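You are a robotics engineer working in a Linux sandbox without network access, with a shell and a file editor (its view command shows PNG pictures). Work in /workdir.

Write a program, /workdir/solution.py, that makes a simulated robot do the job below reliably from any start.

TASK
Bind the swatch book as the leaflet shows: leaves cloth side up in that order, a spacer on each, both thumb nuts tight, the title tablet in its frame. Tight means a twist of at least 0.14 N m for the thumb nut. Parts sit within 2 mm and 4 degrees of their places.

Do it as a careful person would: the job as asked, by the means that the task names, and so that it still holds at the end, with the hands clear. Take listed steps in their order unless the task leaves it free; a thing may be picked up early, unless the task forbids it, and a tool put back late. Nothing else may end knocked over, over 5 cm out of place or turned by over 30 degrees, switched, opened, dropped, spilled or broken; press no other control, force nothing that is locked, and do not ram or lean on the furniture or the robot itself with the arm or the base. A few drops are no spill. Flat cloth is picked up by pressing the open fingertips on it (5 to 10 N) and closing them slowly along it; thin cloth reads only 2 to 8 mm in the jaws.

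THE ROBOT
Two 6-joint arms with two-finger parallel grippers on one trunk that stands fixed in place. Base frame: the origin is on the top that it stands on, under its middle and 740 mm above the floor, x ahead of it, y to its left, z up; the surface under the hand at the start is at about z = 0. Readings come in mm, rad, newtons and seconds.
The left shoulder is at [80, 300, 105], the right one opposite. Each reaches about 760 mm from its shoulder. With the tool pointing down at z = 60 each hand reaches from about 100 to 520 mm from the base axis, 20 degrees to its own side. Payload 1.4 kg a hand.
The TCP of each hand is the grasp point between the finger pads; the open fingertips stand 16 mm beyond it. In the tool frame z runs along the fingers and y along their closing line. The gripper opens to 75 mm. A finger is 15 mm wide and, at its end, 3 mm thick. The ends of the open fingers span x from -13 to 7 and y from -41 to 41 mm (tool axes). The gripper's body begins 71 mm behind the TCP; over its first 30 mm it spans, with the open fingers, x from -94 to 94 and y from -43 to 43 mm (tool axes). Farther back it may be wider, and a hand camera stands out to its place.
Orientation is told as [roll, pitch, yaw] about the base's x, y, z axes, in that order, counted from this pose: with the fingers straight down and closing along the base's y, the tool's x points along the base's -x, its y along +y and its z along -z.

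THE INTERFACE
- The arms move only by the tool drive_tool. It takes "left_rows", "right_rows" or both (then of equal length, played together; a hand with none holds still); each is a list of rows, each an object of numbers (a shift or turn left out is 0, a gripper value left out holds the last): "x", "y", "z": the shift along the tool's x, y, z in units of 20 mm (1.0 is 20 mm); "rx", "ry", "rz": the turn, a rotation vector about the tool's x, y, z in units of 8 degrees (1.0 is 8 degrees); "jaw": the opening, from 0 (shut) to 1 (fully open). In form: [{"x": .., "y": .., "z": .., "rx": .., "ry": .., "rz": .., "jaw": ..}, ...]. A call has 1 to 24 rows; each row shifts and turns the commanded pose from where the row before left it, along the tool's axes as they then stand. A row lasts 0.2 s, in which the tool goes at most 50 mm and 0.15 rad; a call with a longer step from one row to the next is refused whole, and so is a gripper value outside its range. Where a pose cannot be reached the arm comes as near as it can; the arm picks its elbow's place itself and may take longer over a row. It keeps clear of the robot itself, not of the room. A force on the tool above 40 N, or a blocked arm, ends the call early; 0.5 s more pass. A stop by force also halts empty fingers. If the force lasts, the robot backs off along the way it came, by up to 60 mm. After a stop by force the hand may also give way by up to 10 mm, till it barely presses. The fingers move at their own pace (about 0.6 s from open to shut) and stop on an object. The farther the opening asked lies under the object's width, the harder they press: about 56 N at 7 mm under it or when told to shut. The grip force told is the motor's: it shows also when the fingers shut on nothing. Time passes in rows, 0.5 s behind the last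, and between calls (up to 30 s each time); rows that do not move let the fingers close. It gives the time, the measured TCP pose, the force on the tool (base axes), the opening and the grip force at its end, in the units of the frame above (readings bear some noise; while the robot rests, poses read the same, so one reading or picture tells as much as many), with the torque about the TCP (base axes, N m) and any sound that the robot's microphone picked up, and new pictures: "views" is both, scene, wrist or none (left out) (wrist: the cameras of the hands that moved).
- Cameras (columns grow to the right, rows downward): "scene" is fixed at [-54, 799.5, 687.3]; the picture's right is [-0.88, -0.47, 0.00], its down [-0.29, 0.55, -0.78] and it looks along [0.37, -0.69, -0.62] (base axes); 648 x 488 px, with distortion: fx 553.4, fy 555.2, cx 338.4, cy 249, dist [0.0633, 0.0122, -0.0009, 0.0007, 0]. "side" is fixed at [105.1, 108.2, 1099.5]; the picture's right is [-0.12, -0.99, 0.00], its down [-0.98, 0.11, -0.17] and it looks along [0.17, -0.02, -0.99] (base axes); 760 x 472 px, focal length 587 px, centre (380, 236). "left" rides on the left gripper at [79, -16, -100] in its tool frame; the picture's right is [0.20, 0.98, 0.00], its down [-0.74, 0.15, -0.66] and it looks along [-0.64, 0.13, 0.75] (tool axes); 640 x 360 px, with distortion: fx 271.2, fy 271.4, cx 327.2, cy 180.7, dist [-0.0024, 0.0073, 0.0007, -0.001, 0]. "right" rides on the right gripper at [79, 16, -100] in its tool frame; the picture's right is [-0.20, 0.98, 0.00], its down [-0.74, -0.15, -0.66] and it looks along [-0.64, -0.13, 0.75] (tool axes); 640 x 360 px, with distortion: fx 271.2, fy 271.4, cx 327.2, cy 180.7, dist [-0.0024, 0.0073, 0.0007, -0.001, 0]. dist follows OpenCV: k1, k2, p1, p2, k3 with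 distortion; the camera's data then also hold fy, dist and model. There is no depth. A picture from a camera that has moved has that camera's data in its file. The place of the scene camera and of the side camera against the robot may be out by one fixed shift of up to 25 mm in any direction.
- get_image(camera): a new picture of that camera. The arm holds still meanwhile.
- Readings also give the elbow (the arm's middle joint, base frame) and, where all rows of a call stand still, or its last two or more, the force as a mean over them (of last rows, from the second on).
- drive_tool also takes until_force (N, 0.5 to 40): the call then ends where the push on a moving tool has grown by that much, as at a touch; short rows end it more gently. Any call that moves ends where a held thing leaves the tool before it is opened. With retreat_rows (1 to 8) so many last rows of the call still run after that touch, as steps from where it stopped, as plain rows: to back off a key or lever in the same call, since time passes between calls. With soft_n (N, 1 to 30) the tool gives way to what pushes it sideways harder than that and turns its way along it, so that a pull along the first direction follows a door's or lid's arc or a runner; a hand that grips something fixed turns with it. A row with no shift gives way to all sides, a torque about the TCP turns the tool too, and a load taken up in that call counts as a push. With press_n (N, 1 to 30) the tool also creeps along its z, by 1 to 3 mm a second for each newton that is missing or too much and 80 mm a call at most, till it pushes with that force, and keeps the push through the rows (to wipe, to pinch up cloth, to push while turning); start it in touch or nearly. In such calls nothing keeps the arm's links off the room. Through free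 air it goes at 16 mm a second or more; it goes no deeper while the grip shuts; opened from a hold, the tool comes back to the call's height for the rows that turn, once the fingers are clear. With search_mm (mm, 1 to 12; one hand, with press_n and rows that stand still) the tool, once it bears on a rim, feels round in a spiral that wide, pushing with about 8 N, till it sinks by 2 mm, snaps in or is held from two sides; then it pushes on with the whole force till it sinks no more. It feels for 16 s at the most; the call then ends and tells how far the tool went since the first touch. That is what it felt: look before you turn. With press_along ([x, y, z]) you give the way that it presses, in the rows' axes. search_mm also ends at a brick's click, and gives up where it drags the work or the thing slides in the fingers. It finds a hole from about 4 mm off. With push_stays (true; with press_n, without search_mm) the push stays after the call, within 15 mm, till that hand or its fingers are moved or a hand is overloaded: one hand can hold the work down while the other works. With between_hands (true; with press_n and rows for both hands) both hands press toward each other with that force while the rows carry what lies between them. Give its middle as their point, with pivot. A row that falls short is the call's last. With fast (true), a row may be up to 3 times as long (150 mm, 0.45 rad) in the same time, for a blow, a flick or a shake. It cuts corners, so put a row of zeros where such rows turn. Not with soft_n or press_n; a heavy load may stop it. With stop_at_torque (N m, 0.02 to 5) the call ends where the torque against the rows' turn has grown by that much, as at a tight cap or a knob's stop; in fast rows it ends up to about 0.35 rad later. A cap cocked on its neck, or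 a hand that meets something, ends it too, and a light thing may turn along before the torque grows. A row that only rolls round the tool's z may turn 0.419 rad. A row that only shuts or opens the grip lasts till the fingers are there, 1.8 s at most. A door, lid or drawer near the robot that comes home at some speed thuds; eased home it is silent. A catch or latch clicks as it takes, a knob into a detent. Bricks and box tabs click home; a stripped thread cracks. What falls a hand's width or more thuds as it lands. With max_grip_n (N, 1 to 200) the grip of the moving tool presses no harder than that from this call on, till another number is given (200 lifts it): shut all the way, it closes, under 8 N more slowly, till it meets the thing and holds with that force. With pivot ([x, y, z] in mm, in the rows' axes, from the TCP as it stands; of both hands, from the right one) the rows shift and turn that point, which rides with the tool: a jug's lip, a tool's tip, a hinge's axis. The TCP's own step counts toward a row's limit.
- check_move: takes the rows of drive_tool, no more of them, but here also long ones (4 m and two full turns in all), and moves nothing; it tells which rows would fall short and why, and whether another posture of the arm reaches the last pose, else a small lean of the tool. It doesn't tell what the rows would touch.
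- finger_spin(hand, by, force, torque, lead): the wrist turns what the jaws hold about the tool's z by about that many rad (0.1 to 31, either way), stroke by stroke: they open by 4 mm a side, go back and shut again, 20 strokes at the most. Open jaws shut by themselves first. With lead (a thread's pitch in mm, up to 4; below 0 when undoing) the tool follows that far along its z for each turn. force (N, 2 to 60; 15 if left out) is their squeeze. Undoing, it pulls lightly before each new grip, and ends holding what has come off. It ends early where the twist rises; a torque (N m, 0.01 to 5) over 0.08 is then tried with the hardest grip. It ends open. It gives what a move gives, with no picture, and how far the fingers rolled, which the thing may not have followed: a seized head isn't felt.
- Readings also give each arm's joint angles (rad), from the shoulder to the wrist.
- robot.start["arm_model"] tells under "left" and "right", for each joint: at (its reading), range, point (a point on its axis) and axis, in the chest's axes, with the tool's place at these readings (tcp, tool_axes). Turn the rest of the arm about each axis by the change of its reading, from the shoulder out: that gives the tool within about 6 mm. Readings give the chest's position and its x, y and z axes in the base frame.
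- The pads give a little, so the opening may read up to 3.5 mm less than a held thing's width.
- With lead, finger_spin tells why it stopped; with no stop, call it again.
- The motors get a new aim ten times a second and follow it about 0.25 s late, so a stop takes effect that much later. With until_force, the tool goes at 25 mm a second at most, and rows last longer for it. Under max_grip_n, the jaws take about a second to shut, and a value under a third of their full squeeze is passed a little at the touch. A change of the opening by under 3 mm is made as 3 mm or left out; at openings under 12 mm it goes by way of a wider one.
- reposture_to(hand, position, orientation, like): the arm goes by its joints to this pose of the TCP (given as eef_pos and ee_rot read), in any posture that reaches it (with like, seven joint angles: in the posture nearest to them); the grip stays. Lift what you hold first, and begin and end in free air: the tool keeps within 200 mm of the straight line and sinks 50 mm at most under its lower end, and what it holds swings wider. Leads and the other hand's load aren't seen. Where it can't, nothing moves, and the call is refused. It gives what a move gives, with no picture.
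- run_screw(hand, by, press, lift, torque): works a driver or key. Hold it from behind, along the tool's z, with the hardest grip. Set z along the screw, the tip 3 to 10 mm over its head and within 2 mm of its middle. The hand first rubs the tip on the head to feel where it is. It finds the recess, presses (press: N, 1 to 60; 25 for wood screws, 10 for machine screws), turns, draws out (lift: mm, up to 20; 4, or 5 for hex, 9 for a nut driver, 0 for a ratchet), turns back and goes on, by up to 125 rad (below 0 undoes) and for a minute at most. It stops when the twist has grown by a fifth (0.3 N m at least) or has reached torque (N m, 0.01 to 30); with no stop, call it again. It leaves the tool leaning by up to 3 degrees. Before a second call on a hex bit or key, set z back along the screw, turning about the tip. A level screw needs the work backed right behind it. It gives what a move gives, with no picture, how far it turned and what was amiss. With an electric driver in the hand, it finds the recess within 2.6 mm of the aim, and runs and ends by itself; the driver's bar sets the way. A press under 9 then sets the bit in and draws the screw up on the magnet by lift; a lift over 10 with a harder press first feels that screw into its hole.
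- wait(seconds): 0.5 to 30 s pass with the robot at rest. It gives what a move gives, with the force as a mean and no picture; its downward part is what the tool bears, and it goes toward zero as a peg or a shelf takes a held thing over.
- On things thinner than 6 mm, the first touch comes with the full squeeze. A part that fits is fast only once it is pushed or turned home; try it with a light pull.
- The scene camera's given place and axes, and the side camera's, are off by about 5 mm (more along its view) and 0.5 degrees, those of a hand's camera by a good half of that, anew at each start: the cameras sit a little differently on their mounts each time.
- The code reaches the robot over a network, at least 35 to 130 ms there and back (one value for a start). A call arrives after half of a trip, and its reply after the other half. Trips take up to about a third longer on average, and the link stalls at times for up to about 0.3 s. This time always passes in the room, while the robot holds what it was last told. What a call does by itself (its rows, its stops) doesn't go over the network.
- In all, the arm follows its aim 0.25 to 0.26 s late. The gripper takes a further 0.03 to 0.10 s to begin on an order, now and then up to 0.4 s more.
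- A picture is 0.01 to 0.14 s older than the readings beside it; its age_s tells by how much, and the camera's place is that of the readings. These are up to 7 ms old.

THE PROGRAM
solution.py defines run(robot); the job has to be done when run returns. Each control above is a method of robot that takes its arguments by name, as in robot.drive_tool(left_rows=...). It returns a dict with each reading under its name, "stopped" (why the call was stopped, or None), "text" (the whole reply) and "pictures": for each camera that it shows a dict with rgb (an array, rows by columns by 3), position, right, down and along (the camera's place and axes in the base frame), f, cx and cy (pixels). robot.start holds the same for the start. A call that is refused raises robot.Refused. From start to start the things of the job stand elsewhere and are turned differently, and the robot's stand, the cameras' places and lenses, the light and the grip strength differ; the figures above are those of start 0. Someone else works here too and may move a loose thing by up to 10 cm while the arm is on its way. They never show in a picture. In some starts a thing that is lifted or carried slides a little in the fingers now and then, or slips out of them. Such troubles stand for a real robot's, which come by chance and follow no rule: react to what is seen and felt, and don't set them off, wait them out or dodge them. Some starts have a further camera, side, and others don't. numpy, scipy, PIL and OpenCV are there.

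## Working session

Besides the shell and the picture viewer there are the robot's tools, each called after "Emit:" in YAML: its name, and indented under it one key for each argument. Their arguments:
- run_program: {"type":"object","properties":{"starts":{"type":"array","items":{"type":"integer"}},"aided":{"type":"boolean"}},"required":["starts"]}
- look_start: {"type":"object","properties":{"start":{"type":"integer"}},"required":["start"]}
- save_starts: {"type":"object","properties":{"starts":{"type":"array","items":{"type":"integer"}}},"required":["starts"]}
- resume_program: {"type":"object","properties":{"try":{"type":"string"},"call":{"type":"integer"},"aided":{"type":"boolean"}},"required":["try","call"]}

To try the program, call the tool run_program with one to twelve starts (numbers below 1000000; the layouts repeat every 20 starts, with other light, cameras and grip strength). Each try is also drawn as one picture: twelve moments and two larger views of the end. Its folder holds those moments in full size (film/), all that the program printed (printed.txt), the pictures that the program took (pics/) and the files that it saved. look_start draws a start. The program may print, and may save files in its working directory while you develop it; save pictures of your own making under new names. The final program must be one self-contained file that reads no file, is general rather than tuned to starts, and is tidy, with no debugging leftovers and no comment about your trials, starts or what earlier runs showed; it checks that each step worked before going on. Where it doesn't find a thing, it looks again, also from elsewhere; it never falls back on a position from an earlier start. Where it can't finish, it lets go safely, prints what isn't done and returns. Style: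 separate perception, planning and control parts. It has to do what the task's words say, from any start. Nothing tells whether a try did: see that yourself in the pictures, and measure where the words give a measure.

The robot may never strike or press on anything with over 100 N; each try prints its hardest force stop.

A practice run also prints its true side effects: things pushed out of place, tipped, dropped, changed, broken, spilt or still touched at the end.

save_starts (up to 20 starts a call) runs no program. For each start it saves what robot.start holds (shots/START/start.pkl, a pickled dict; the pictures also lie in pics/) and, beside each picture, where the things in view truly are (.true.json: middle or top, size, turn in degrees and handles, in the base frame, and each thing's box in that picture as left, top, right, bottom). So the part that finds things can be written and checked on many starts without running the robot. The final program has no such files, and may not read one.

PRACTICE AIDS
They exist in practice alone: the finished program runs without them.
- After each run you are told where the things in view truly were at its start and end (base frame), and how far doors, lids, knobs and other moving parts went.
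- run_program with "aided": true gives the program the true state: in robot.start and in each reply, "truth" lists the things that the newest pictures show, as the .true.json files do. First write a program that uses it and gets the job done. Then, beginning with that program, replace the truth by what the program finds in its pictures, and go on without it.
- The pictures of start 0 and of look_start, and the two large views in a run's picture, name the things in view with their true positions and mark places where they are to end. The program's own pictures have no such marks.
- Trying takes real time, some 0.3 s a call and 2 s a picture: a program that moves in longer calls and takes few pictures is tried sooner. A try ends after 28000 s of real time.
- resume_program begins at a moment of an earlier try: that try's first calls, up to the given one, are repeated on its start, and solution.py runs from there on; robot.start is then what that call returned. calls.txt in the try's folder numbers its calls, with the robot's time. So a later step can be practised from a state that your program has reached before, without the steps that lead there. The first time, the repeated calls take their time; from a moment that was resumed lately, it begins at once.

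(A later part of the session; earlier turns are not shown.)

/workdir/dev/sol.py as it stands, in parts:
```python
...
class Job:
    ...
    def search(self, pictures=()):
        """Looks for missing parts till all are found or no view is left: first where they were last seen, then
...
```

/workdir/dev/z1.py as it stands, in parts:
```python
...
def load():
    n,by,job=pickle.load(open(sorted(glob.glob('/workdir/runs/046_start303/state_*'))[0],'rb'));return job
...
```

Emit:
run_program:
  starts: [316,500,501,502,503,504,505,506,507,508,509,510]

```text
start 316: the program ran to its end; ended at 1363 s after 971 calls; force stops 0; side effects: none; picture: runs/049_start316/film.png
truly, at the start (base frame, mm): red swatch leaf middle [410.0, -265.0, 17.0], turned 0.0 degrees; card spacer middle [255.0, 420.0, 16.0], turned -90.0 degrees; yellow swatch leaf middle [410.0, 255.0, 17.0], turned 0.0 degrees; card spacer middle [255.0, 310.0, 16.0], turned -90.0 degrees; green swatch leaf middle [410.0, -355.0, 17.0], turned 0.0 degrees; card spacer middle [255.0, 200.0, 16.0], turned -90.0 degrees; blue swatch leaf middle [410.0, 435.0, 17.0], turned 0.0 degrees; card spacer middle [255.0, -230.0, 16.0], turned -90.0 degrees; purple swatch leaf middle [410.0, 345.0, 17.0], turned 0.0 degrees; card spacer middle [255.0, -340.0, 16.0], turned -90.0 degrees; front cover middle [412.0, -175.0, 18.0], turned 0.0 degrees; title tablet middle [455.0, 120.0, 17.0], turned -90.0 degrees; thumb nut middle [499.0, -69.0, 13.0], turned -24.0 degrees; thumb nut middle [392.0, 25.0, 13.0], turned -28.0 degrees; binding board middle [370.0, 40.0, 7.0], turned -90.0 degrees; back cover middle [330.0, 38.0, 28.0], turned -90.0 degrees
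truly, at the end (base frame, mm): red swatch leaf middle [331.0, 42.0, 13.0], turned -90.0 degrees; card spacer middle [332.0, 98.0, 25.0], turned -90.0 degrees; yellow swatch leaf middle [331.0, 42.0, 18.0], turned -90.0 degrees; card spacer middle [331.0, 99.0, 14.0], turned -91.0 degrees; green swatch leaf middle [331.0, 41.0, 24.0], turned -90.0 degrees; card spacer middle [331.0, 99.0, 19.0], turned -90.0 degrees; blue swatch leaf middle [331.0, 41.0, 29.0], turned -90.0 degrees; card spacer middle [331.0, 98.0, 30.0], turned -91.0 degrees; purple swatch leaf middle [330.0, 41.0, 35.0], turned -91.0 degrees; card spacer middle [331.0, 98.0, 36.0], turned -91.0 degrees; front cover middle [330.0, 39.0, 41.0], turned -90.0 degrees; title tablet middle [330.0, -3.0, 44.0], turned -91.0 degrees; thumb nut middle [331.0, 74.0, 49.0], turned 123.0 degrees; thumb nut middle [331.0, 122.0, 49.0], turned -97.0 degrees; back cover middle [331.0, 39.0, 28.0], turned -90.0 degrees; binding board middle [371.0, 41.0, 7.0], turned -90.0 degrees
The leaflet's order is red, yellow, green, blue, purple.
A thumb nut is tight at 0.21 N m.
A thumb nut is tight at 0.21 N m.
The book is bound.
END 971 t 1362.7 cpu 147

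start 500: the program ran to its end; ended at 1275 s after 876 calls; force stops 0; side effects: none; picture: runs/049_start500/film.png
truly, at the start (base frame, mm): red swatch leaf middle [410.0, -215.0, 17.0], turned 0.0 degrees; card spacer middle [255.0, 470.0, 16.0], turned -90.0 degrees; yellow swatch leaf middle [410.0, 305.0, 17.0], turned 0.0 degrees; card spacer middle [255.0, 360.0, 16.0], turned -90.0 degrees; green swatch leaf middle [410.0, -305.0, 17.0], turned 0.0 degrees; card spacer middle [255.0, 250.0, 16.0], turned -90.0 degrees; blue swatch leaf middle [410.0, 485.0, 17.0], turned 0.0 degrees; card spacer middle [255.0, -180.0, 16.0], turned -90.0 degrees; purple swatch leaf middle [410.0, 395.0, 17.0], turned 0.0 degrees; card spacer middle [255.0, -290.0, 16.0], turned -90.0 degrees; front cover middle [412.0, -125.0, 18.0], turned 0.0 degrees; title tablet middle [455.0, 170.0, 17.0], turned -90.0 degrees; thumb nut middle [472.0, 90.0, 13.0], turned 7.0 degrees; thumb nut middle [391.0, 118.0, 13.0], turned 172.0 degrees; binding board middle [370.0, 90.0, 7.0], turned -90.0 degrees; back cover middle [330.0, 88.0, 28.0], turned -90.0 degrees
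truly, at the end (base frame, mm): red swatch leaf middle [331.0, 91.0, 13.0], turned -90.0 degrees; card spacer middle [331.0, 147.0, 25.0], turned -90.0 degrees; yellow swatch leaf middle [331.0, 91.0, 18.0], turned -90.0 degrees; card spacer middle [331.0, 147.0, 19.0], turned -90.0 degrees; green swatch leaf middle [331.0, 90.0, 24.0], turned -90.0 degrees; card spacer middle [331.0, 148.0, 14.0], turned -90.0 degrees; blue swatch leaf middle [331.0, 90.0, 29.0], turned -90.0 degrees; card spacer middle [331.0, 147.0, 30.0], turned -90.0 degrees; purple swatch leaf middle [331.0, 90.0, 35.0], turned -90.0 degrees; card spacer middle [331.0, 147.0, 36.0], turned -90.0 degrees; front cover middle [330.0, 88.0, 41.0], turned -90.0 degrees; title tablet middle [330.0, 46.0, 44.0], turned -90.0 degrees; thumb nut middle [331.0, 123.0, 49.0], turned -149.0 degrees; thumb nut middle [331.0, 171.0, 49.0], turned 107.0 degrees; back cover middle [331.0, 88.0, 28.0], turned -90.0 degrees; binding board middle [371.0, 90.0, 7.0], turned -90.0 degrees
The leaflet's order is red, yellow, green, blue, purple.
A thumb nut is tight at 0.19 N m.
A thumb nut is tight at 0.22 N m.
The book is bound.
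END 876 t 1275.1 cpu 133

start 501: the program ran to its end; ended at 1295 s after 891 calls; force stops 0; side effects: none; picture: runs/049_start501/film.png
truly, at the start (base frame, mm): red swatch leaf middle [410.0, -315.0, 17.0], turned 0.0 degrees; card spacer middle [255.0, 370.0, 16.0], turned -90.0 degrees; yellow swatch leaf middle [410.0, 205.0, 17.0], turned 0.0 degrees; card spacer middle [255.0, 260.0, 16.0], turned -90.0 degrees; green swatch leaf middle [410.0, -405.0, 17.0], turned 0.0 degrees; card spacer middle [255.0, 150.0, 16.0], turned -90.0 degrees; blue swatch leaf middle [410.0, 385.0, 17.0], turned 0.0 degrees; card spacer middle [255.0, -280.0, 16.0], turned -90.0 degrees; purple swatch leaf middle [410.0, 295.0, 17.0], turned 0.0 degrees; card spacer middle [255.0, -390.0, 16.0], turned -90.0 degrees; front cover middle [412.0, -225.0, 18.0], turned 0.0 degrees; title tablet middle [455.0, 70.0, 17.0], turned -90.0 degrees; thumb nut middle [405.0, 113.0, 13.0], turned 116.0 degrees; thumb nut middle [220.0, -100.0, 13.0], turned -71.0 degrees; binding board middle [370.0, -10.0, 7.0], turned -90.0 degrees; back cover middle [330.0, -12.0, 28.0], turned -90.0 degrees
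truly, at the end (base frame, mm): red swatch leaf middle [329.0, -10.0, 13.0], turned -91.0 degrees; card spacer middle [330.0, 47.0, 19.0], turned -90.0 degrees; yellow swatch leaf middle [329.0, -10.0, 18.0], turned -91.0 degrees; card spacer middle [330.0, 47.0, 14.0], turned -91.0 degrees; green swatch leaf middle [329.0, -10.0, 24.0], turned -90.0 degrees; card spacer middle [330.0, 47.0, 25.0], turned -90.0 degrees; blue swatch leaf middle [330.0, -10.0, 29.0], turned -90.0 degrees; card spacer middle [330.0, 46.0, 30.0], turned -90.0 degrees; purple swatch leaf middle [329.0, -10.0, 35.0], turned -90.0 degrees; card spacer middle [330.0, 47.0, 36.0], turned -90.0 degrees; front cover middle [329.0, -12.0, 41.0], turned -90.0 degrees; title tablet middle [329.0, -54.0, 44.0], turned -91.0 degrees; thumb nut middle [330.0, 71.0, 49.0], turned 50.0 degrees; thumb nut middle [330.0, 23.0, 49.0], turned -147.0 degrees; back cover middle [330.0, -12.0, 28.0], turned -90.0 degrees; binding board middle [370.0, -10.0, 7.0], turned -90.0 degrees
The leaflet's order is red, yellow, green, blue, purple.
A thumb nut is tight at 0.19 N m.
A thumb nut is tight at 0.21 N m.
The book is bound.
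END 891 t 1295.0 cpu 163

start 502: the program ran to its end; ended at 1203 s after 868 calls; force stops 0; side effects: none; picture: runs/049_start502/film.png
truly, at the start (base frame, mm): red swatch leaf middle [410.0, -215.0, 17.0], turned 0.0 degrees; card spacer middle [255.0, 470.0, 16.0], turned -90.0 degrees; yellow swatch leaf middle [410.0, 305.0, 17.0], turned 0.0 degrees; card spacer middle [255.0, 360.0, 16.0], turned -90.0 degrees; green swatch leaf middle [410.0, -305.0, 17.0], turned 0.0 degrees; card spacer middle [255.0, 250.0, 16.0], turned -90.0 degrees; blue swatch leaf middle [410.0, 485.0, 17.0], turned 0.0 degrees; card spacer middle [255.0, -180.0, 16.0], turned -90.0 degrees; purple swatch leaf middle [410.0, 395.0, 17.0], turned 0.0 degrees; card spacer middle [255.0, -290.0, 16.0], turned -90.0 degrees; front cover middle [412.0, -125.0, 18.0], turned 0.0 degrees; title tablet middle [455.0, 170.0, 17.0], turned -90.0 degrees; thumb nut middle [272.0, 45.0, 13.0], turned 175.0 degrees; thumb nut middle [239.0, -64.0, 13.0], turned -173.0 degrees; binding board middle [370.0, 90.0, 7.0], turned -90.0 degrees; back cover middle [330.0, 88.0, 28.0], turned -90.0 degrees
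truly, at the end (base frame, mm): red swatch leaf middle [330.0, 90.0, 13.0], turned -90.0 degrees; card spacer middle [331.0, 147.0, 25.0], turned -91.0 degrees; yellow swatch leaf middle [329.0, 90.0, 18.0], turned -91.0 degrees; card spacer middle [331.0, 147.0, 19.0], turned -91.0 degrees; green swatch leaf middle [330.0, 90.0, 24.0], turned -90.0 degrees; card spacer middle [330.0, 147.0, 14.0], turned -90.0 degrees; blue swatch leaf middle [330.0, 90.0, 29.0], turned -91.0 degrees; card spacer middle [330.0, 147.0, 30.0], turned -91.0 degrees; purple swatch leaf middle [330.0, 90.0, 35.0], turned -91.0 degrees; card spacer middle [330.0, 147.0, 36.0], turned -90.0 degrees; front cover middle [330.0, 88.0, 41.0], turned -90.0 degrees; title tablet middle [330.0, 47.0, 44.0], turned -90.0 degrees; thumb nut middle [331.0, 171.0, 49.0], turned -108.0 degrees; thumb nut middle [331.0, 123.0, 49.0], turned 125.0 degrees; back cover middle [330.0, 88.0, 28.0], turned -90.0 degrees; binding board middle [370.0, 90.0, 7.0], turned -90.0 degrees
The leaflet's order is red, yellow, green, blue, purple.
A thumb nut is tight at 0.20 N m.
A thumb nut is tight at 0.20 N m.
The book is bound.
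END 868 t 1202.8 cpu 128

start 503: the program ran to its end; ended at 1336 s after 888 calls; force stops 0; side effects: none; picture: runs/049_start503/film.png
truly, at the start (base frame, mm): red swatch leaf middle [410.0, -265.0, 17.0], turned 0.0 degrees; card spacer middle [255.0, 420.0, 16.0], turned -90.0 degrees; yellow swatch leaf middle [410.0, 255.0, 17.0], turned 0.0 degrees; card spacer middle [255.0, 310.0, 16.0], turned -90.0 degrees; green swatch leaf middle [410.0, -355.0, 17.0], turned 0.0 degrees; card spacer middle [255.0, 200.0, 16.0], turned -90.0 degrees; blue swatch leaf middle [410.0, 435.0, 17.0], turned 0.0 degrees; card spacer middle [255.0, -230.0, 16.0], turned -90.0 degrees; purple swatch leaf middle [410.0, 345.0, 17.0], turned 0.0 degrees; card spacer middle [255.0, -340.0, 16.0], turned -90.0 degrees; front cover middle [412.0, -175.0, 18.0], turned 0.0 degrees; title tablet middle [455.0, 120.0, 17.0], turned -90.0 degrees; thumb nut middle [467.0, 192.0, 13.0], turned -56.0 degrees; thumb nut middle [562.0, -287.0, 7.0], turned -133.0 degrees; binding board middle [370.0, 40.0, 7.0], turned -90.0 degrees; back cover middle [330.0, 38.0, 28.0], turned -90.0 degrees
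truly, at the end (base frame, mm): red swatch leaf middle [331.0, 39.0, 13.0], turned -90.0 degrees; card spacer middle [331.0, 96.0, 25.0], turned -90.0 degrees; yellow swatch leaf middle [331.0, 39.0, 18.0], turned -90.0 degrees; card spacer middle [331.0, 97.0, 14.0], turned -90.0 degrees; green swatch leaf middle [331.0, 39.0, 24.0], turned -90.0 degrees; card spacer middle [331.0, 96.0, 19.0], turned -90.0 degrees; blue swatch leaf middle [331.0, 39.0, 29.0], turned -90.0 degrees; card spacer middle [331.0, 96.0, 30.0], turned -90.0 degrees; purple swatch leaf middle [331.0, 39.0, 35.0], turned -89.0 degrees; card spacer middle [330.0, 96.0, 36.0], turned -90.0 degrees; front cover middle [331.0, 38.0, 41.0], turned -90.0 degrees; title tablet middle [331.0, -4.0, 44.0], turned -89.0 degrees; thumb nut middle [331.0, 121.0, 49.0], turned -156.0 degrees; thumb nut middle [330.0, 73.0, 49.0], turned -174.0 degrees; back cover middle [330.0, 38.0, 28.0], turned -90.0 degrees; binding board middle [370.0, 40.0, 7.0], turned -90.0 degrees
solution.py:2204: UserWarning: Gimbal lock detected. Setting third angle to zero since it is not possible to uniquely determine all angles.
  def g(self,*a,**k): return after(f,self,*a,**k)
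The leaflet's order is red, yellow, green, blue, purple.
A thumb nut is tight at 0.19 N m.
A thumb nut is tight at 0.21 N m.
The book is bound.
END 888 t 1336.3 cpu 143

start 504: the program ran to its end; ended at 1318 s after 915 calls; force stops 0; side effects: none; picture: runs/049_start504/film.png
truly, at the start (base frame, mm): red swatch leaf middle [410.0, -265.0, 17.0], turned 0.0 degrees; card spacer middle [255.0, 420.0, 16.0], turned -90.0 degrees; yellow swatch leaf middle [410.0, 255.0, 17.0], turned 0.0 degrees; card spacer middle [255.0, 310.0, 16.0], turned -90.0 degrees; green swatch leaf middle [410.0, -355.0, 17.0], turned 0.0 degrees; card spacer middle [255.0, 200.0, 16.0], turned -90.0 degrees; blue swatch leaf middle [410.0, 435.0, 17.0], turned 0.0 degrees; card spacer middle [255.0, -230.0, 16.0], turned -90.0 degrees; purple swatch leaf middle [410.0, 345.0, 17.0], turned 0.0 degrees; card spacer middle [255.0, -340.0, 16.0], turned -90.0 degrees; front cover middle [412.0, -175.0, 18.0], turned 0.0 degrees; title tablet middle [455.0, 120.0, 17.0], turned -90.0 degrees; thumb nut middle [381.0, -97.0, 13.0], turned -107.0 degrees; thumb nut middle [258.0, 68.0, 13.0], turned -144.0 degrees; binding board middle [370.0, 40.0, 7.0], turned -90.0 degrees; back cover middle [330.0, 38.0, 28.0], turned -90.0 degrees
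truly, at the end (base frame, mm): red swatch leaf middle [331.0, 40.0, 13.0], turned -90.0 degrees; card spacer middle [331.0, 97.0, 25.0], turned -90.0 degrees; yellow swatch leaf middle [331.0, 40.0, 18.0], turned -90.0 degrees; card spacer middle [331.0, 97.0, 14.0], turned -90.0 degrees; green swatch leaf middle [330.0, 40.0, 24.0], turned -90.0 degrees; card spacer middle [331.0, 97.0, 19.0], turned -90.0 degrees; blue swatch leaf middle [331.0, 40.0, 29.0], turned -90.0 degrees; card spacer middle [331.0, 97.0, 30.0], turned -90.0 degrees; purple swatch leaf middle [331.0, 40.0, 35.0], turned -90.0 degrees; front cover middle [330.0, 38.0, 41.0], turned -91.0 degrees; title tablet middle [329.0, -4.0, 44.0], turned -91.0 degrees; thumb nut middle [331.0, 73.0, 49.0], turned 27.0 degrees; thumb nut middle [331.0, 121.0, 49.0], turned 161.0 degrees; back cover middle [330.0, 38.0, 28.0], turned -90.0 degrees; binding board middle [370.0, 40.0, 7.0], turned -90.0 degrees
The leaflet's order is red, yellow, green, blue, purple.
A thumb nut is tight at 0.22 N m.
A thumb nut is tight at 0.21 N m.
The book is bound.
END 915 t 1318.2 cpu 158

start 505: the program ran to its end; ended at 1289 s after 903 calls; force stops 0; side effects: none; picture: runs/049_start505/film.png
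truly, at the start (base frame, mm): red swatch leaf middle [410.0, -215.0, 17.0], turned 0.0 degrees; card spacer middle [255.0, 470.0, 16.0], turned -90.0 degrees; yellow swatch leaf middle [410.0, 305.0, 17.0], turned 0.0 degrees; card spacer middle [255.0, 360.0, 16.0], turned -90.0 degrees; green swatch leaf middle [410.0, -305.0, 17.0], turned 0.0 degrees; card spacer middle [255.0, 250.0, 16.0], turned -90.0 degrees; blue swatch leaf middle [410.0, 485.0, 17.0], turned 0.0 degrees; card spacer middle [255.0, -180.0, 16.0], turned -90.0 degrees; purple swatch leaf middle [410.0, 395.0, 17.0], turned 0.0 degrees; card spacer middle [255.0, -290.0, 16.0], turned -90.0 degrees; front cover middle [412.0, -125.0, 18.0], turned 0.0 degrees; title tablet middle [455.0, 170.0, 17.0], turned -90.0 degrees; thumb nut middle [297.0, -57.0, 13.0], turned 152.0 degrees; thumb nut middle [210.0, 134.0, 13.0], turned 125.0 degrees; binding board middle [370.0, 90.0, 7.0], turned -90.0 degrees; back cover middle [330.0, 88.0, 28.0], turned -90.0 degrees
truly, at the end (base frame, mm): red swatch leaf middle [331.0, 90.0, 13.0], turned -90.0 degrees; card spacer middle [331.0, 148.0, 25.0], turned -90.0 degrees; yellow swatch leaf middle [330.0, 90.0, 18.0], turned -91.0 degrees; card spacer middle [330.0, 148.0, 19.0], turned -90.0 degrees; green swatch leaf middle [330.0, 91.0, 24.0], turned -90.0 degrees; card spacer middle [331.0, 148.0, 14.0], turned -90.0 degrees; blue swatch leaf middle [331.0, 90.0, 29.0], turned -90.0 degrees; card spacer middle [330.0, 147.0, 30.0], turned -90.0 degrees; purple swatch leaf middle [330.0, 90.0, 35.0], turned -91.0 degrees; card spacer middle [330.0, 147.0, 36.0], turned -91.0 degrees; front cover middle [330.0, 89.0, 41.0], turned -90.0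 degrees; title tablet middle [330.0, 47.0, 44.0], turned -90.0 degrees; thumb nut middle [330.0, 123.0, 49.0], turned 36.0 degrees; thumb nut middle [331.0, 171.0, 49.0], turned 65.0 degrees; back cover middle [330.0, 88.0, 28.0], turned -90.0 degrees; binding board middle [370.0, 90.0, 7.0], turned -90.0 degrees
The leaflet's order is red, yellow, green, blue, purple.
A thumb nut is tight at 0.20 N m.
A thumb nut is tight at 0.19 N m.
The book is bound.
END 903 t 1289.0 cpu 143

start 506: the program ran to its end; ended at 1319 s after 916 calls; force stops 0; side effects: none; picture: runs/049_start506/film.png
truly, at the start (base frame, mm): red swatch leaf middle [410.0, -265.0, 17.0], turned 0.0 degrees; card spacer middle [255.0, 420.0, 16.0], turned -90.0 degrees; yellow swatch leaf middle [410.0, 255.0, 17.0], turned 0.0 degrees; card spacer middle [255.0, 310.0, 16.0], turned -90.0 degrees; green swatch leaf middle [410.0, -355.0, 17.0], turned 0.0 degrees; card spacer middle [255.0, 200.0, 16.0], turned -90.0 degrees; blue swatch leaf middle [410.0, 435.0, 17.0], turned 0.0 degrees; card spacer middle [255.0, -230.0, 16.0], turned -90.0 degrees; purple swatch leaf middle [410.0, 345.0, 17.0], turned 0.0 degrees; card spacer middle [255.0, -340.0, 16.0], turned -90.0 degrees; front cover middle [412.0, -175.0, 18.0], turned 0.0 degrees; title tablet middle [455.0, 120.0, 17.0], turned -90.0 degrees; thumb nut middle [239.0, 44.0, 13.0], turned -89.0 degrees; thumb nut middle [442.0, 58.0, 13.0], turned -163.0 degrees; binding board middle [370.0, 40.0, 7.0], turned -90.0 degrees; back cover middle [330.0, 38.0, 28.0], turned -90.0 degrees
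truly, at the end (base frame, mm): red swatch leaf middle [330.0, 41.0, 13.0], turned -90.0 degrees; card spacer middle [331.0, 98.0, 25.0], turned -90.0 degrees; yellow swatch leaf middle [330.0, 41.0, 18.0], turned -90.0 degrees; card spacer middle [330.0, 98.0, 14.0], turned -90.0 degrees; green swatch leaf middle [330.0, 41.0, 24.0], turned -90.0 degrees; card spacer middle [331.0, 98.0, 19.0], turned -90.0 degrees; blue swatch leaf middle [330.0, 41.0, 29.0], turned -90.0 degrees; card spacer middle [330.0, 98.0, 30.0], turned -90.0 degrees; purple swatch leaf middle [330.0, 41.0, 35.0], turned -90.0 degrees; card spacer middle [330.0, 98.0, 36.0], turned -90.0 degrees; front cover middle [330.0, 39.0, 41.0], turned -90.0 degrees; title tablet middle [329.0, -3.0, 44.0], turned -90.0 degrees; thumb nut middle [331.0, 122.0, 49.0], turned -152.0 degrees; thumb nut middle [330.0, 74.0, 49.0], turned 93.0 degrees; back cover middle [330.0, 39.0, 28.0], turned -90.0 degrees; binding board middle [370.0, 40.0, 7.0], turned -90.0 degrees
The leaflet's order is red, yellow, green, blue, purple.
A thumb nut is tight at 0.20 N m.
A thumb nut is tight at 0.20 N m.
The book is bound.
END 916 t 1319.3 cpu 139

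start 507: the program ran to its end; ended at 1406 s after 972 calls; force stops 0; side effects: none; picture: runs/049_start507/film.png
truly, at the start (base frame, mm): red swatch leaf middle [410.0, -265.0, 17.0], turned 0.0 degrees; card spacer middle [255.0, 420.0, 16.0], turned -90.0 degrees; yellow swatch leaf middle [410.0, 255.0, 17.0], turned 0.0 degrees; card spacer middle [255.0, 310.0, 16.0], turned -90.0 degrees; green swatch leaf middle [410.0, -355.0, 17.0], turned 0.0 degrees; card spacer middle [255.0, 200.0, 16.0], turned -90.0 degrees; blue swatch leaf middle [410.0, 435.0, 17.0], turned 0.0 degrees; card spacer middle [255.0, -230.0, 16.0], turned -90.0 degrees; purple swatch leaf middle [410.0, 345.0, 17.0], turned 0.0 degrees; card spacer middle [255.0, -340.0, 16.0], turned -90.0 degrees; front cover middle [412.0, -175.0, 18.0], turned 0.0 degrees; title tablet middle [455.0, 120.0, 17.0], turned -90.0 degrees; thumb nut middle [432.0, -48.0, 13.0], turned -41.0 degrees; thumb nut middle [227.0, 63.0, 13.0], turned -133.0 degrees; binding board middle [370.0, 40.0, 7.0], turned -90.0 degrees; back cover middle [330.0, 38.0, 28.0], turned -90.0 degrees
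truly, at the end (base frame, mm): red swatch leaf middle [331.0, 41.0, 13.0], turned -91.0 degrees; card spacer middle [331.0, 98.0, 25.0], turned -90.0 degrees; yellow swatch leaf middle [331.0, 41.0, 18.0], turned -90.0 degrees; card spacer middle [332.0, 98.0, 14.0], turned -91.0 degrees; green swatch leaf middle [331.0, 41.0, 24.0], turned -90.0 degrees; card spacer middle [331.0, 98.0, 19.0], turned -90.0 degrees; blue swatch leaf middle [331.0, 41.0, 29.0], turned -90.0 degrees; card spacer middle [331.0, 98.0, 30.0], turned -90.0 degrees; purple swatch leaf middle [331.0, 41.0, 35.0], turned -90.0 degrees; front cover middle [331.0, 39.0, 41.0], turned -90.0 degrees; title tablet middle [331.0, -2.0, 44.0], turned -90.0 degrees; thumb nut middle [331.0, 74.0, 49.0], turned 156.0 degrees; thumb nut middle [331.0, 122.0, 49.0], turned -47.0 degrees; back cover middle [331.0, 39.0, 28.0], turned -90.0 degrees; binding board middle [371.0, 41.0, 7.0], turned -90.0 degrees
The leaflet's order is red, yellow, green, blue, purple.
Trying again: the front cover slipped out of the fingers.
Trying again: the nut slipped out of the fingers.
A thumb nut is tight at 0.19 N m.
A thumb nut is tight at 0.20 N m.
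The book is bound.
END 972 t 1405.8 cpu 161

start 508: the program ran to its end; ended at 1265 s after 879 calls; force stops 0; side effects: none; picture: runs/049_start508/film.png
truly, at the start (base frame, mm): red swatch leaf middle [410.0, -215.0, 17.0], turned 0.0 degrees; card spacer middle [255.0, 470.0, 16.0], turned -90.0 degrees; yellow swatch leaf middle [410.0, 305.0, 17.0], turned 0.0 degrees; card spacer middle [255.0, 360.0, 16.0], turned -90.0 degrees; green swatch leaf middle [410.0, -305.0, 17.0], turned 0.0 degrees; card spacer middle [255.0, 250.0, 16.0], turned -90.0 degrees; blue swatch leaf middle [410.0, 485.0, 17.0], turned 0.0 degrees; card spacer middle [255.0, -180.0, 16.0], turned -90.0 degrees; purple swatch leaf middle [410.0, 395.0, 17.0], turned 0.0 degrees; card spacer middle [255.0, -290.0, 16.0], turned -90.0 degrees; front cover middle [412.0, -125.0, 18.0], turned 0.0 degrees; title tablet middle [455.0, 170.0, 17.0], turned -90.0 degrees; thumb nut middle [250.0, 169.0, 13.0], turned -151.0 degrees; thumb nut middle [225.0, 81.0, 13.0], turned 2.0 degrees; binding board middle [370.0, 90.0, 7.0], turned -90.0 degrees; back cover middle [330.0, 88.0, 28.0], turned -90.0 degrees
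truly, at the end (base frame, mm): red swatch leaf middle [330.0, 90.0, 13.0], turned -90.0 degrees; card spacer middle [330.0, 148.0, 25.0], turned -91.0 degrees; yellow swatch leaf middle [330.0, 90.0, 18.0], turned -91.0 degrees; card spacer middle [331.0, 147.0, 19.0], turned -91.0 degrees; green swatch leaf middle [330.0, 91.0, 24.0], turned -91.0 degrees; card spacer middle [331.0, 147.0, 14.0], turned -90.0 degrees; blue swatch leaf middle [329.0, 90.0, 29.0], turned -91.0 degrees; card spacer middle [331.0, 147.0, 30.0], turned -91.0 degrees; purple swatch leaf middle [330.0, 90.0, 35.0], turned -91.0 degrees; card spacer middle [330.0, 147.0, 36.0], turned -91.0 degrees; front cover middle [329.0, 88.0, 41.0], turned -91.0 degrees; title tablet middle [328.0, 47.0, 44.0], turned -91.0 degrees; thumb nut middle [331.0, 172.0, 49.0], turned 153.0 degrees; thumb nut middle [330.0, 124.0, 49.0], turned -64.0 degrees; back cover middle [330.0, 88.0, 28.0], turned -90.0 degrees; binding board middle [370.0, 90.0, 7.0], turned -90.0 degrees
The leaflet's order is red, yellow, green, blue, purple.
Trying again: the front cover slipped out of the fingers.
A thumb nut is tight at 0.19 N m.
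A thumb nut is tight at 0.21 N m.
The book is bound.
END 879 t 1264.8 cpu 156

start 509: the program ran to its end; ended at 1389 s after 993 calls; force stops 0; side effects: none; picture: runs/049_start509/film.png
truly, at the start (base frame, mm): red swatch leaf middle [410.0, -265.0, 17.0], turned 0.0 degrees; card spacer middle [255.0, 420.0, 16.0], turned -90.0 degrees; yellow swatch leaf middle [410.0, 255.0, 17.0], turned 0.0 degrees; card spacer middle [255.0, 310.0, 16.0], turned -90.0 degrees; green swatch leaf middle [410.0, -355.0, 17.0], turned 0.0 degrees; card spacer middle [255.0, 200.0, 16.0], turned -90.0 degrees; blue swatch leaf middle [410.0, 435.0, 17.0], turned 0.0 degrees; card spacer middle [255.0, -230.0, 16.0], turned -90.0 degrees; purple swatch leaf middle [410.0, 345.0, 17.0], turned 0.0 degrees; card spacer middle [255.0, -340.0, 16.0], turned -90.0 degrees; front cover middle [412.0, -175.0, 18.0], turned 0.0 degrees; title tablet middle [455.0, 120.0, 17.0], turned -90.0 degrees; thumb nut middle [399.0, 41.0, 13.0], turned -128.0 degrees; thumb nut middle [408.0, -35.0, 13.0], turned 135.0 degrees; binding board middle [370.0, 40.0, 7.0], turned -90.0 degrees; back cover middle [330.0, 38.0, 28.0], turned -90.0 degrees
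truly, at the end (base frame, mm): red swatch leaf middle [331.0, 41.0, 13.0], turned -90.0 degrees; card spacer middle [330.0, 98.0, 25.0], turned -90.0 degrees; yellow swatch leaf middle [331.0, 41.0, 18.0], turned -90.0 degrees; card spacer middle [331.0, 98.0, 14.0], turned -90.0 degrees; green swatch leaf middle [331.0, 41.0, 24.0], turned -90.0 degrees; card spacer middle [331.0, 98.0, 19.0], turned -90.0 degrees; blue swatch leaf middle [331.0, 41.0, 29.0], turned -90.0 degrees; card spacer middle [331.0, 98.0, 30.0], turned -90.0 degrees; purple swatch leaf middle [331.0, 41.0, 35.0], turned -90.0 degrees; card spacer middle [330.0, 98.0, 36.0], turned -91.0 degrees; front cover middle [330.0, 39.0, 41.0], turned -90.0 degrees; title tablet middle [330.0, -3.0, 44.0], turned -90.0 degrees; thumb nut middle [331.0, 122.0, 49.0], turned 117.0 degrees; thumb nut middle [330.0, 74.0, 49.0], turned -31.0 degrees; back cover middle [330.0, 39.0, 28.0], turned -90.0 degrees; binding board middle [370.0, 40.0, 7.0], turned -90.0 degrees
The leaflet's order is red, yellow, green, blue, purple.
Trying again: the yellow leaf slipped out of the fingers.
A thumb nut is tight at 0.21 N m.
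Trying again: the nut has slid in the fingers.
A thumb nut is tight at 0.21 N m.
The book is bound.
END 993 t 1389.1 cpu 163

start 510: the program ran to its end; ended at 1266 s after 877 calls; force stops 0; side effects: none; picture: runs/049_start510/film.png
truly, at the start (base frame, mm): red swatch leaf middle [410.0, -265.0, 17.0], turned 0.0 degrees; card spacer middle [255.0, 420.0, 16.0], turned -90.0 degrees; yellow swatch leaf middle [410.0, 255.0, 17.0], turned 0.0 degrees; card spacer middle [255.0, 310.0, 16.0], turned -90.0 degrees; green swatch leaf middle [410.0, -355.0, 17.0], turned 0.0 degrees; card spacer middle [255.0, 200.0, 16.0], turned -90.0 degrees; blue swatch leaf middle [410.0, 435.0, 17.0], turned 0.0 degrees; card spacer middle [255.0, -230.0, 16.0], turned -90.0 degrees; purple swatch leaf middle [410.0, 345.0, 17.0], turned 0.0 degrees; card spacer middle [255.0, -340.0, 16.0], turned -90.0 degrees; front cover middle [412.0, -175.0, 18.0], turned 0.0 degrees; title tablet middle [455.0, 120.0, 17.0], turned -90.0 degrees; thumb nut middle [197.0, -131.0, 8.0], turned 89.0 degrees; thumb nut middle [360.0, 198.0, 13.0], turned -102.0 degrees; binding board middle [370.0, 40.0, 7.0], turned -90.0 degrees; back cover middle [330.0, 38.0, 28.0], turned -90.0 degrees
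truly, at the end (base frame, mm): red swatch leaf middle [331.0, 41.0, 13.0], turned -90.0 degrees; card spacer middle [331.0, 97.0, 25.0], turned -90.0 degrees; yellow swatch leaf middle [330.0, 41.0, 18.0], turned -91.0 degrees; card spacer middle [331.0, 97.0, 14.0], turned -91.0 degrees; green swatch leaf middle [330.0, 40.0, 24.0], turned -91.0 degrees; card spacer middle [331.0, 98.0, 19.0], turned -90.0 degrees; blue swatch leaf middle [330.0, 40.0, 29.0], turned -91.0 degrees; card spacer middle [331.0, 98.0, 30.0], turned -90.0 degrees; purple swatch leaf middle [331.0, 41.0, 35.0], turned -90.0 degrees; card spacer middle [330.0, 98.0, 36.0], turned -90.0 degrees; front cover middle [330.0, 39.0, 41.0], turned -90.0 degrees; title tablet middle [330.0, -3.0, 44.0], turned -90.0 degrees; thumb nut middle [330.0, 74.0, 49.0], turned -110.0 degrees; thumb nut middle [331.0, 122.0, 49.0], turned -160.0 degrees; back cover middle [330.0, 39.0, 28.0], turned -90.0 degrees; binding board middle [370.0, 40.0, 7.0], turned -90.0 degrees
The leaflet's order is red, yellow, green, blue, purple.
A thumb nut is tight at 0.22 N m.
A thumb nut is tight at 0.20 N m.
The book is bound.
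END 877 t 1266.1 cpu 142
```

View /workdir/runs/049_start508/film.png

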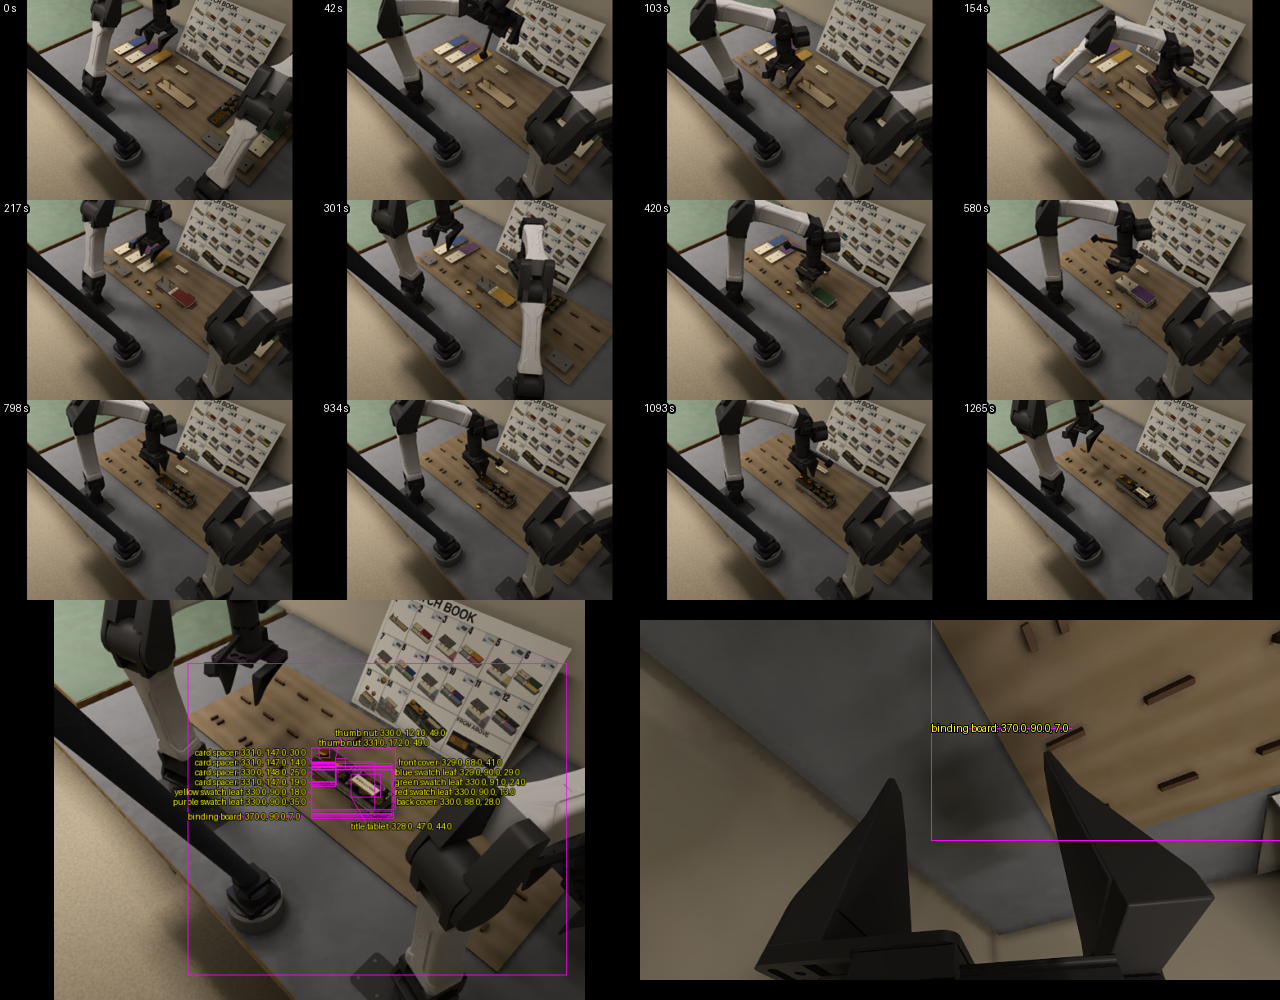

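View /workdir/start0/pics/000_side.png

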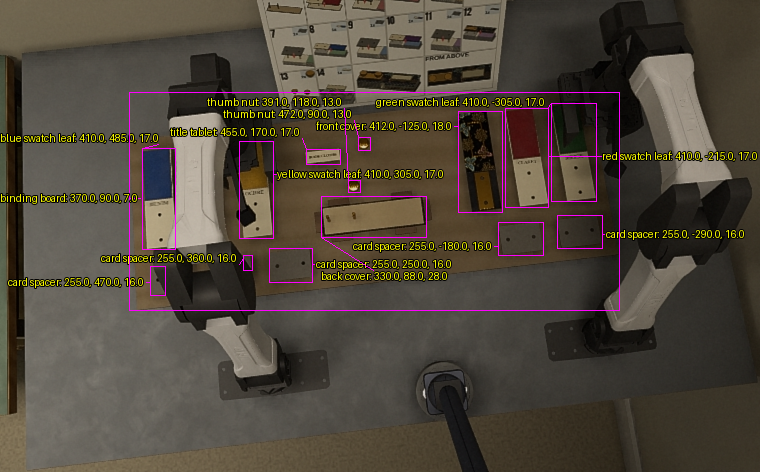

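```bash
cd /workdir; for d in runs/049_*; do echo $d $(grep -c PRESS $d/log.txt) presses $(grep -c "== nudge" $d/log.txt) nudges; grep -E "STOPPED|SOUND|FOLLOW|GONE|Trying" $d/log.txt | cut -c1-170; grep SEATED $d/log.txt | cut -c1-100; done
```

```text
runs/049_start316 24 presses 0 nudges
      SEATED 970 True [ 0.05 -0.12 -0.12 -0.37 -0.63 -0.8 ] []
runs/049_start500 16 presses 0 nudges
      SEATED 875 True [ 0.11 -0.24 -0.51 -0.64 -0.48 -0.24] []
runs/049_start501 18 presses 0 nudges
      SEATED 890 True [ 0.06 -0.57  0.35 -0.43  0.09 -0.45] []
runs/049_start502 18 presses 0 nudges
      SEATED 867 True [ 0.27 -0.01 -0.11 -0.33 -0.05 -0.23] []
runs/049_start503 18 presses 0 nudges
      SEATED 887 True [-0.95 -0.99  0.77  0.15  0.16  0.1 ] []
runs/049_start504 15 presses 0 nudges
      SEATED 914 True [-0.36 -0.97  1.22  0.06  0.49 -0.27] []
runs/049_start505 17 presses 0 nudges
      SEATED 902 True [ 0.39  0.29  0.37 -0.53 -0.3  -0.25] []
runs/049_start506 16 presses 2 nudges
      SEATED 872 False [-1.57 -0.13  1.34 -0.08  9.1   0.11] []
      SEATED 915 True [-0.05 -0.01  0.01 -0.21 -0.05 -0.14] []
runs/049_start507 15 presses 0 nudges
   STOPPED 450 drive_tool stopped in row 3 (right hand): the held thing left the tool; the commanded pose is now the measured one
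Trying again: the front cover slipped out of the fingers.
   STOPPED 524 drive_tool stopped in row 3 (left hand): the held thing left the tool; the commanded pose is now the measured one
Trying again: the nut slipped out of the fingers.
      SEATED 971 True [-0.05 -0.11  0.34  0.    0.22 -0.03] []
runs/049_start508 15 presses 0 nudges
   STOPPED 484 drive_tool stopped in row 4 (left hand): the held thing left the tool; the commanded pose is now the measured one
Trying again: the front cover slipped out of the fingers.
      SEATED 878 True [ 0.06  0.33  0.11 -0.61 -2.71 -0.71] []
runs/049_start509 19 presses 2 nudges
   STOPPED 136 drive_tool stopped in row 3 (left hand): the held thing left the tool; the commanded pose is now the measured one
Trying again: the yellow leaf slipped out of the fingers.
Trying again: the nut has slid in the fingers.
      SEATED 955 False [ 1.17 -0.09  1.55 -0.25 -9.04  0.54] []
      SEATED 992 True [-0.02 -0.12 -0.24  0.33 -0.73 -0.39] []
runs/049_start510 16 presses 0 nudges
      SEATED 876 True [ 0.15 -0.57 -0.38 -0.15 -0.8  -0.37] []
```

```bash
cd /workdir && cat > dev/z5.py <<'EOF'
import sys,re,glob,numpy as np
def nums(l): return [float(x) for x in re.search(r'\[(.*?)\]',l).group(1).split()]
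for d in sorted(sum((glob.glob('/workdir/runs/%s_*'%a) for a in sys.argv[1:]),[])):
    try: L=open(d+'/log.txt').read().split('\n')
    except: continue
    out=[];back=None;mode=None;load=None
    for l in L:
        if '== thread' in l: mode=l.split('left ')[1].split(' t ')[0];goal=nums(l)
        elif '== ' in l: mode='seat' if 'seat' in l else None
        if mode and l.strip().startswith('load'): load=nums(l)
        if mode and mode!='seat' and 'measure '+mode in l and mode!='spacer': out.append('%s %+.1f>%+.1f'%(mode[:1],load[5]-goal[5],nums(l)[5]-goal[5]))
        if 'measure back' in l: back=nums(l)
        if mode=='seat' and 'measure front' in l: out.append('| cover %+.1f'%(nums(l)[5]-back[5]))
        if 'measure tablet' in l: tab=nums(l)
    a=np.radians(back[5]);v=np.subtract(tab[:2],back[:2])
    print(d[-12:],*out,'tablet aside %+.1f along %.1f yaw %+.1f'%(v@(-np.sin(a),np.cos(a)),v@(np.cos(a),np.sin(a)),tab[5]-back[5]))
EOF
python dev/z5.py 046 048 049; ls runs/049_start508/film | head -20; sed -n 1,30p src/1_shapes.py
```

```text
046_start300 r +0.1>+0.0 y -0.1>-0.7 g +0.1>+0.1 b +0.0>-0.1 p +0.0>-0.1 f +0.0>+0.0 | cover -0.1 | cover -0.1 tablet aside -0.1 along 102.7 yaw -0.8
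046_start301 r +0.1>+0.1 y +0.2>+0.3 g +0.0>+0.2 b +0.0>+0.2 p +0.1>+0.9 f -0.1>+0.3 | cover -0.3 | cover -0.4 tablet aside -0.7 along 102.0 yaw -0.8
046_start302 r +0.1>+0.1 y +0.0>-1.0 g +0.1>+0.2 b -0.1>-0.3 p +0.2>+0.0 f +0.1>+0.1 | cover +0.1 | cover +0.2 tablet aside +0.7 along 101.4 yaw -0.3
046_start303 r +0.0>+0.0 y -0.2>+0.2 g +0.4>+0.0 b +0.0>-0.1 p -0.1>-0.4 f +0.1>-0.1 | cover -0.1 | cover -0.2 tablet aside -0.4 along 101.8 yaw -0.4
046_start304 r +0.1>+0.0 y +0.0>+0.0 g +0.1>+0.1 b -0.2>-0.1 p -0.1>-0.2 f -0.2>+0.1 | cover +0.0 | cover +0.0 tablet aside -1.4 along 102.9 yaw +0.2
046_start305 r +0.1>+0.1 y -0.2>-0.1 g +0.1>+0.1 b +0.1>+0.0 p +0.1>+0.0 f +0.0>+0.1 | cover +0.2 | cover +0.2 tablet aside +1.4 along 100.8 yaw -0.1
046_start306 r -0.3>-0.2 y -0.2>+0.2 g +0.1>-0.2 b +0.0>+0.0 p -0.1>-0.2 f -0.2>+0.1 | cover -0.1 | cover -0.1 tablet aside +0.8 along 101.5 yaw -0.4
046_start307 r +0.2>+0.1 y -0.3>+0.4 g +0.0>+0.0 b -0.2>+0.0 p -0.2>-0.5 f +0.1>+0.1 | cover +0.4 | cover +0.4 tablet aside -0.3 along 100.3 yaw +0.0
046_start308 r -0.1>+0.0 y +0.1>-0.3 g -0.1>-0.1 b +0.1>+0.2 p -0.1>+0.2 f +0.2>+0.4 | cover +0.2 | cover +0.1 tablet aside +0.8 along 100.1 yaw -0.2
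046_start309 r +0.1>+0.0 y -0.2>-0.1 g -0.1>+0.0 b +0.0>-0.1 p -0.1>-0.2 f +0.0>-0.1 | cover +0.1 | cover +0.1 tablet aside -0.4 along 101.5 yaw +0.0
046_start310 r +0.1>+0.2 y -0.1>-0.1 g +0.0>+0.0 b +0.0>+0.1 p +0.1>+0.4 f +0.0>+0.1 | cover +0.2 | cover +0.2 tablet aside +0.4 along 101.8 yaw -0.6
046_start311 r -0.2>-0.2 y -0.1>-0.1 g +0.1>-0.1 b +0.0>+0.3 p -0.2>-0.1 f -0.1>+0.1 | cover -0.3 | cover -0.3 tablet aside -1.0 along 101.1 yaw -0.4
048_start314 r -0.2>+0.0 y +0.0>-0.1 g +0.1>+0.0 b -0.1>-0.2 p +0.0>+0.1 f +0.1>+0.2 | cover -0.5 | cover -0.7 tablet aside -0.4 along 102.9 yaw -0.9
048_start316 r +0.2>+0.1 y +0.0>-0.4 g -0.4>+0.0 b -0.3>-0.1 p -0.3>-0.4 f -0.1>+0.0 | cover +0.2 | cover +0.2 tablet aside -0.0 along 100.5 yaw +0.3
048_start441 r +0.0>-0.1 y +0.1>-0.1 g +0.0>-0.1 b +0.0>-0.4 p -0.1>-0.1 f +0.1>+0.0 | cover -0.3 | cover -0.4 tablet aside -0.6 along 101.4 yaw -0.5
049_start316 r +0.1>+0.2 y -0.1>-0.1 g -0.1>+0.1 b +0.0>-0.2 p -0.2>-0.4 f +0.0>+0.1 | cover +0.0 | cover +0.0 tablet aside -0.8 along 101.1 yaw -0.8
049_start500 r +0.1>+0.2 y +0.0>+0.2 g +0.3>+0.2 b +0.0>+0.6 p +0.0>+0.1 f +0.0>+0.0 | cover +0.0 | cover -0.1 tablet aside -0.2 along 102.0 yaw -0.3
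049_start501 r +0.0>+0.0 y -0.2>-0.4 g +0.0>-0.2 b +0.2>+0.1 p +0.0>-0.1 f -0.2>-0.1 | cover -0.4 | cover -0.4 tablet aside -0.6 along 101.7 yaw -0.9
049_start502 r -0.4>-0.2 y -0.1>+0.3 g -0.2>-0.1 b -0.1>-0.2 p -0.1>-0.1 f -0.1>+0.1 | cover +0.0 | cover +0.0 tablet aside -0.2 along 99.9 yaw -0.2
049_start503 r -0.2>+0.0 y -0.1>-0.3 g +0.0>+0.0 b -0.1>+0.2 p +0.1>+0.6 f +0.0>+0.1 | cover +0.6 | cover +0.8 tablet aside +1.0 along 101.9 yaw +0.9
049_start504 r -0.2>-0.1 y -0.1>+0.0 g -0.1>+0.2 b +0.1>+0.5 p +0.1>+0.1 f +0.0>-0.1 | cover -0.2 | cover -0.2 tablet aside -0.7 along 101.8 yaw -0.5
049_start505 r +0.1>+0.1 y -0.1>-0.2 g +0.0>+0.2 b -0.1>+0.1 p -0.1>-0.1 f -0.1>+0.2 | cover +0.2 | cover +0.0 tablet aside -0.2 along 100.2 yaw -0.3
049_start506 r -0.3>+0.1 y +0.2>-0.4 g +0.1>+0.1 b -0.4>-0.7 p -0.1>-0.3 f -0.1>+0.0 | cover -0.4 | cover -0.4 tablet aside -0.9 along 100.9 yaw -0.5
049_start507 r +0.2>+0.1 y +0.0>+0.0 g +0.1>+0.1 b -0.1>-0.1 p +0.2>-0.1 f +0.1>+0.1 | cover +0.3 | cover +0.4 tablet aside -0.6 along 101.0 yaw +0.3
049_start508 r -0.1>-0.1 y +0.2>+0.0 g +0.2>+0.0 b -0.2>+0.2 p +0.1>+0.2 f -0.1>+0.5 | cover -0.2 | cover -0.3 tablet aside +0.0 along 101.9 yaw -1.0
049_start509 r +0.0>+0.0 y -0.1>+0.2 g -0.1>+0.2 b -0.3>+0.0 p +0.2>+0.2 f +0.0>+0.0 | cover +0.4 | cover +0.4 tablet aside +0.5 along 101.7 yaw +0.1
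049_start510 r +0.0>+0.0 y -0.1>-0.2 g +0.3>-0.3 b +0.0>-0.7 p +0.0>+0.4 f -0.1>-0.1 | cover +0.2 | cover +0.1 tablet aside -0.0 along 101.3 yaw -0.2
00_0s.png
01_42s.png
02_103s.png
03_154s.png
04_217s.png
05_301s.png
06_420s.png
07_580s.png
08_798s.png
09_934s.png
10_1093s.png
11_1265s.png


# ======================================================================================================
# Perception: what the things look like
# ======================================================================================================

# Typical RGB values of upward faces; only their ratios are used.
COLOURS = {
    "table": (113, 114, 107), "board": (120, 102, 73), "block": (88, 66, 42), "card": (205, 196, 161),
    "lining": (178, 159, 118), "spacer": (114, 108, 94), "cover": (38, 34, 26), "spine": (49, 47, 43),
    "brass": (98, 68, 14), "hole": (28, 23, 16), "finger": (24, 22, 20), "paper": (200, 194, 176),
    "red": (104, 43, 39), "yellow": (167, 129, 48), "green": (54, 78, 48), "blue": (75, 93, 131),
    "purple": (97, 66, 101),
}
CLOTHS = ("red", "yellow", "green", "blue", "purple")

BOARD_TOP = 6.0
RISER_TOP = 14.0
BOARD_X, BOARD_Y = (-393.0, 507.0), (-124.9, 204.9)  # in the book's frame
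POSTS = (-24.0, 24.0)  # along the book, whose origin lies midway between them
BACK_COVER_TOP, POST_TOP = 4.3, 44.0  # over the back cover's underside
FRAME_MIDDLE = 100.7
FRAME_FLOOR, FRAME_RIM = 4.2, 7.2  # over the front cover's underside
TABLET = (64.0, 22.0, 5.0)  # its length, width and height
NUT_HEAD = 9.3  # the height of its middle
FINGERTIP = 16.0  # beyond the TCP
FULL_OPENING = 75.0


def ring(x, y, z, radius, count=16):
```

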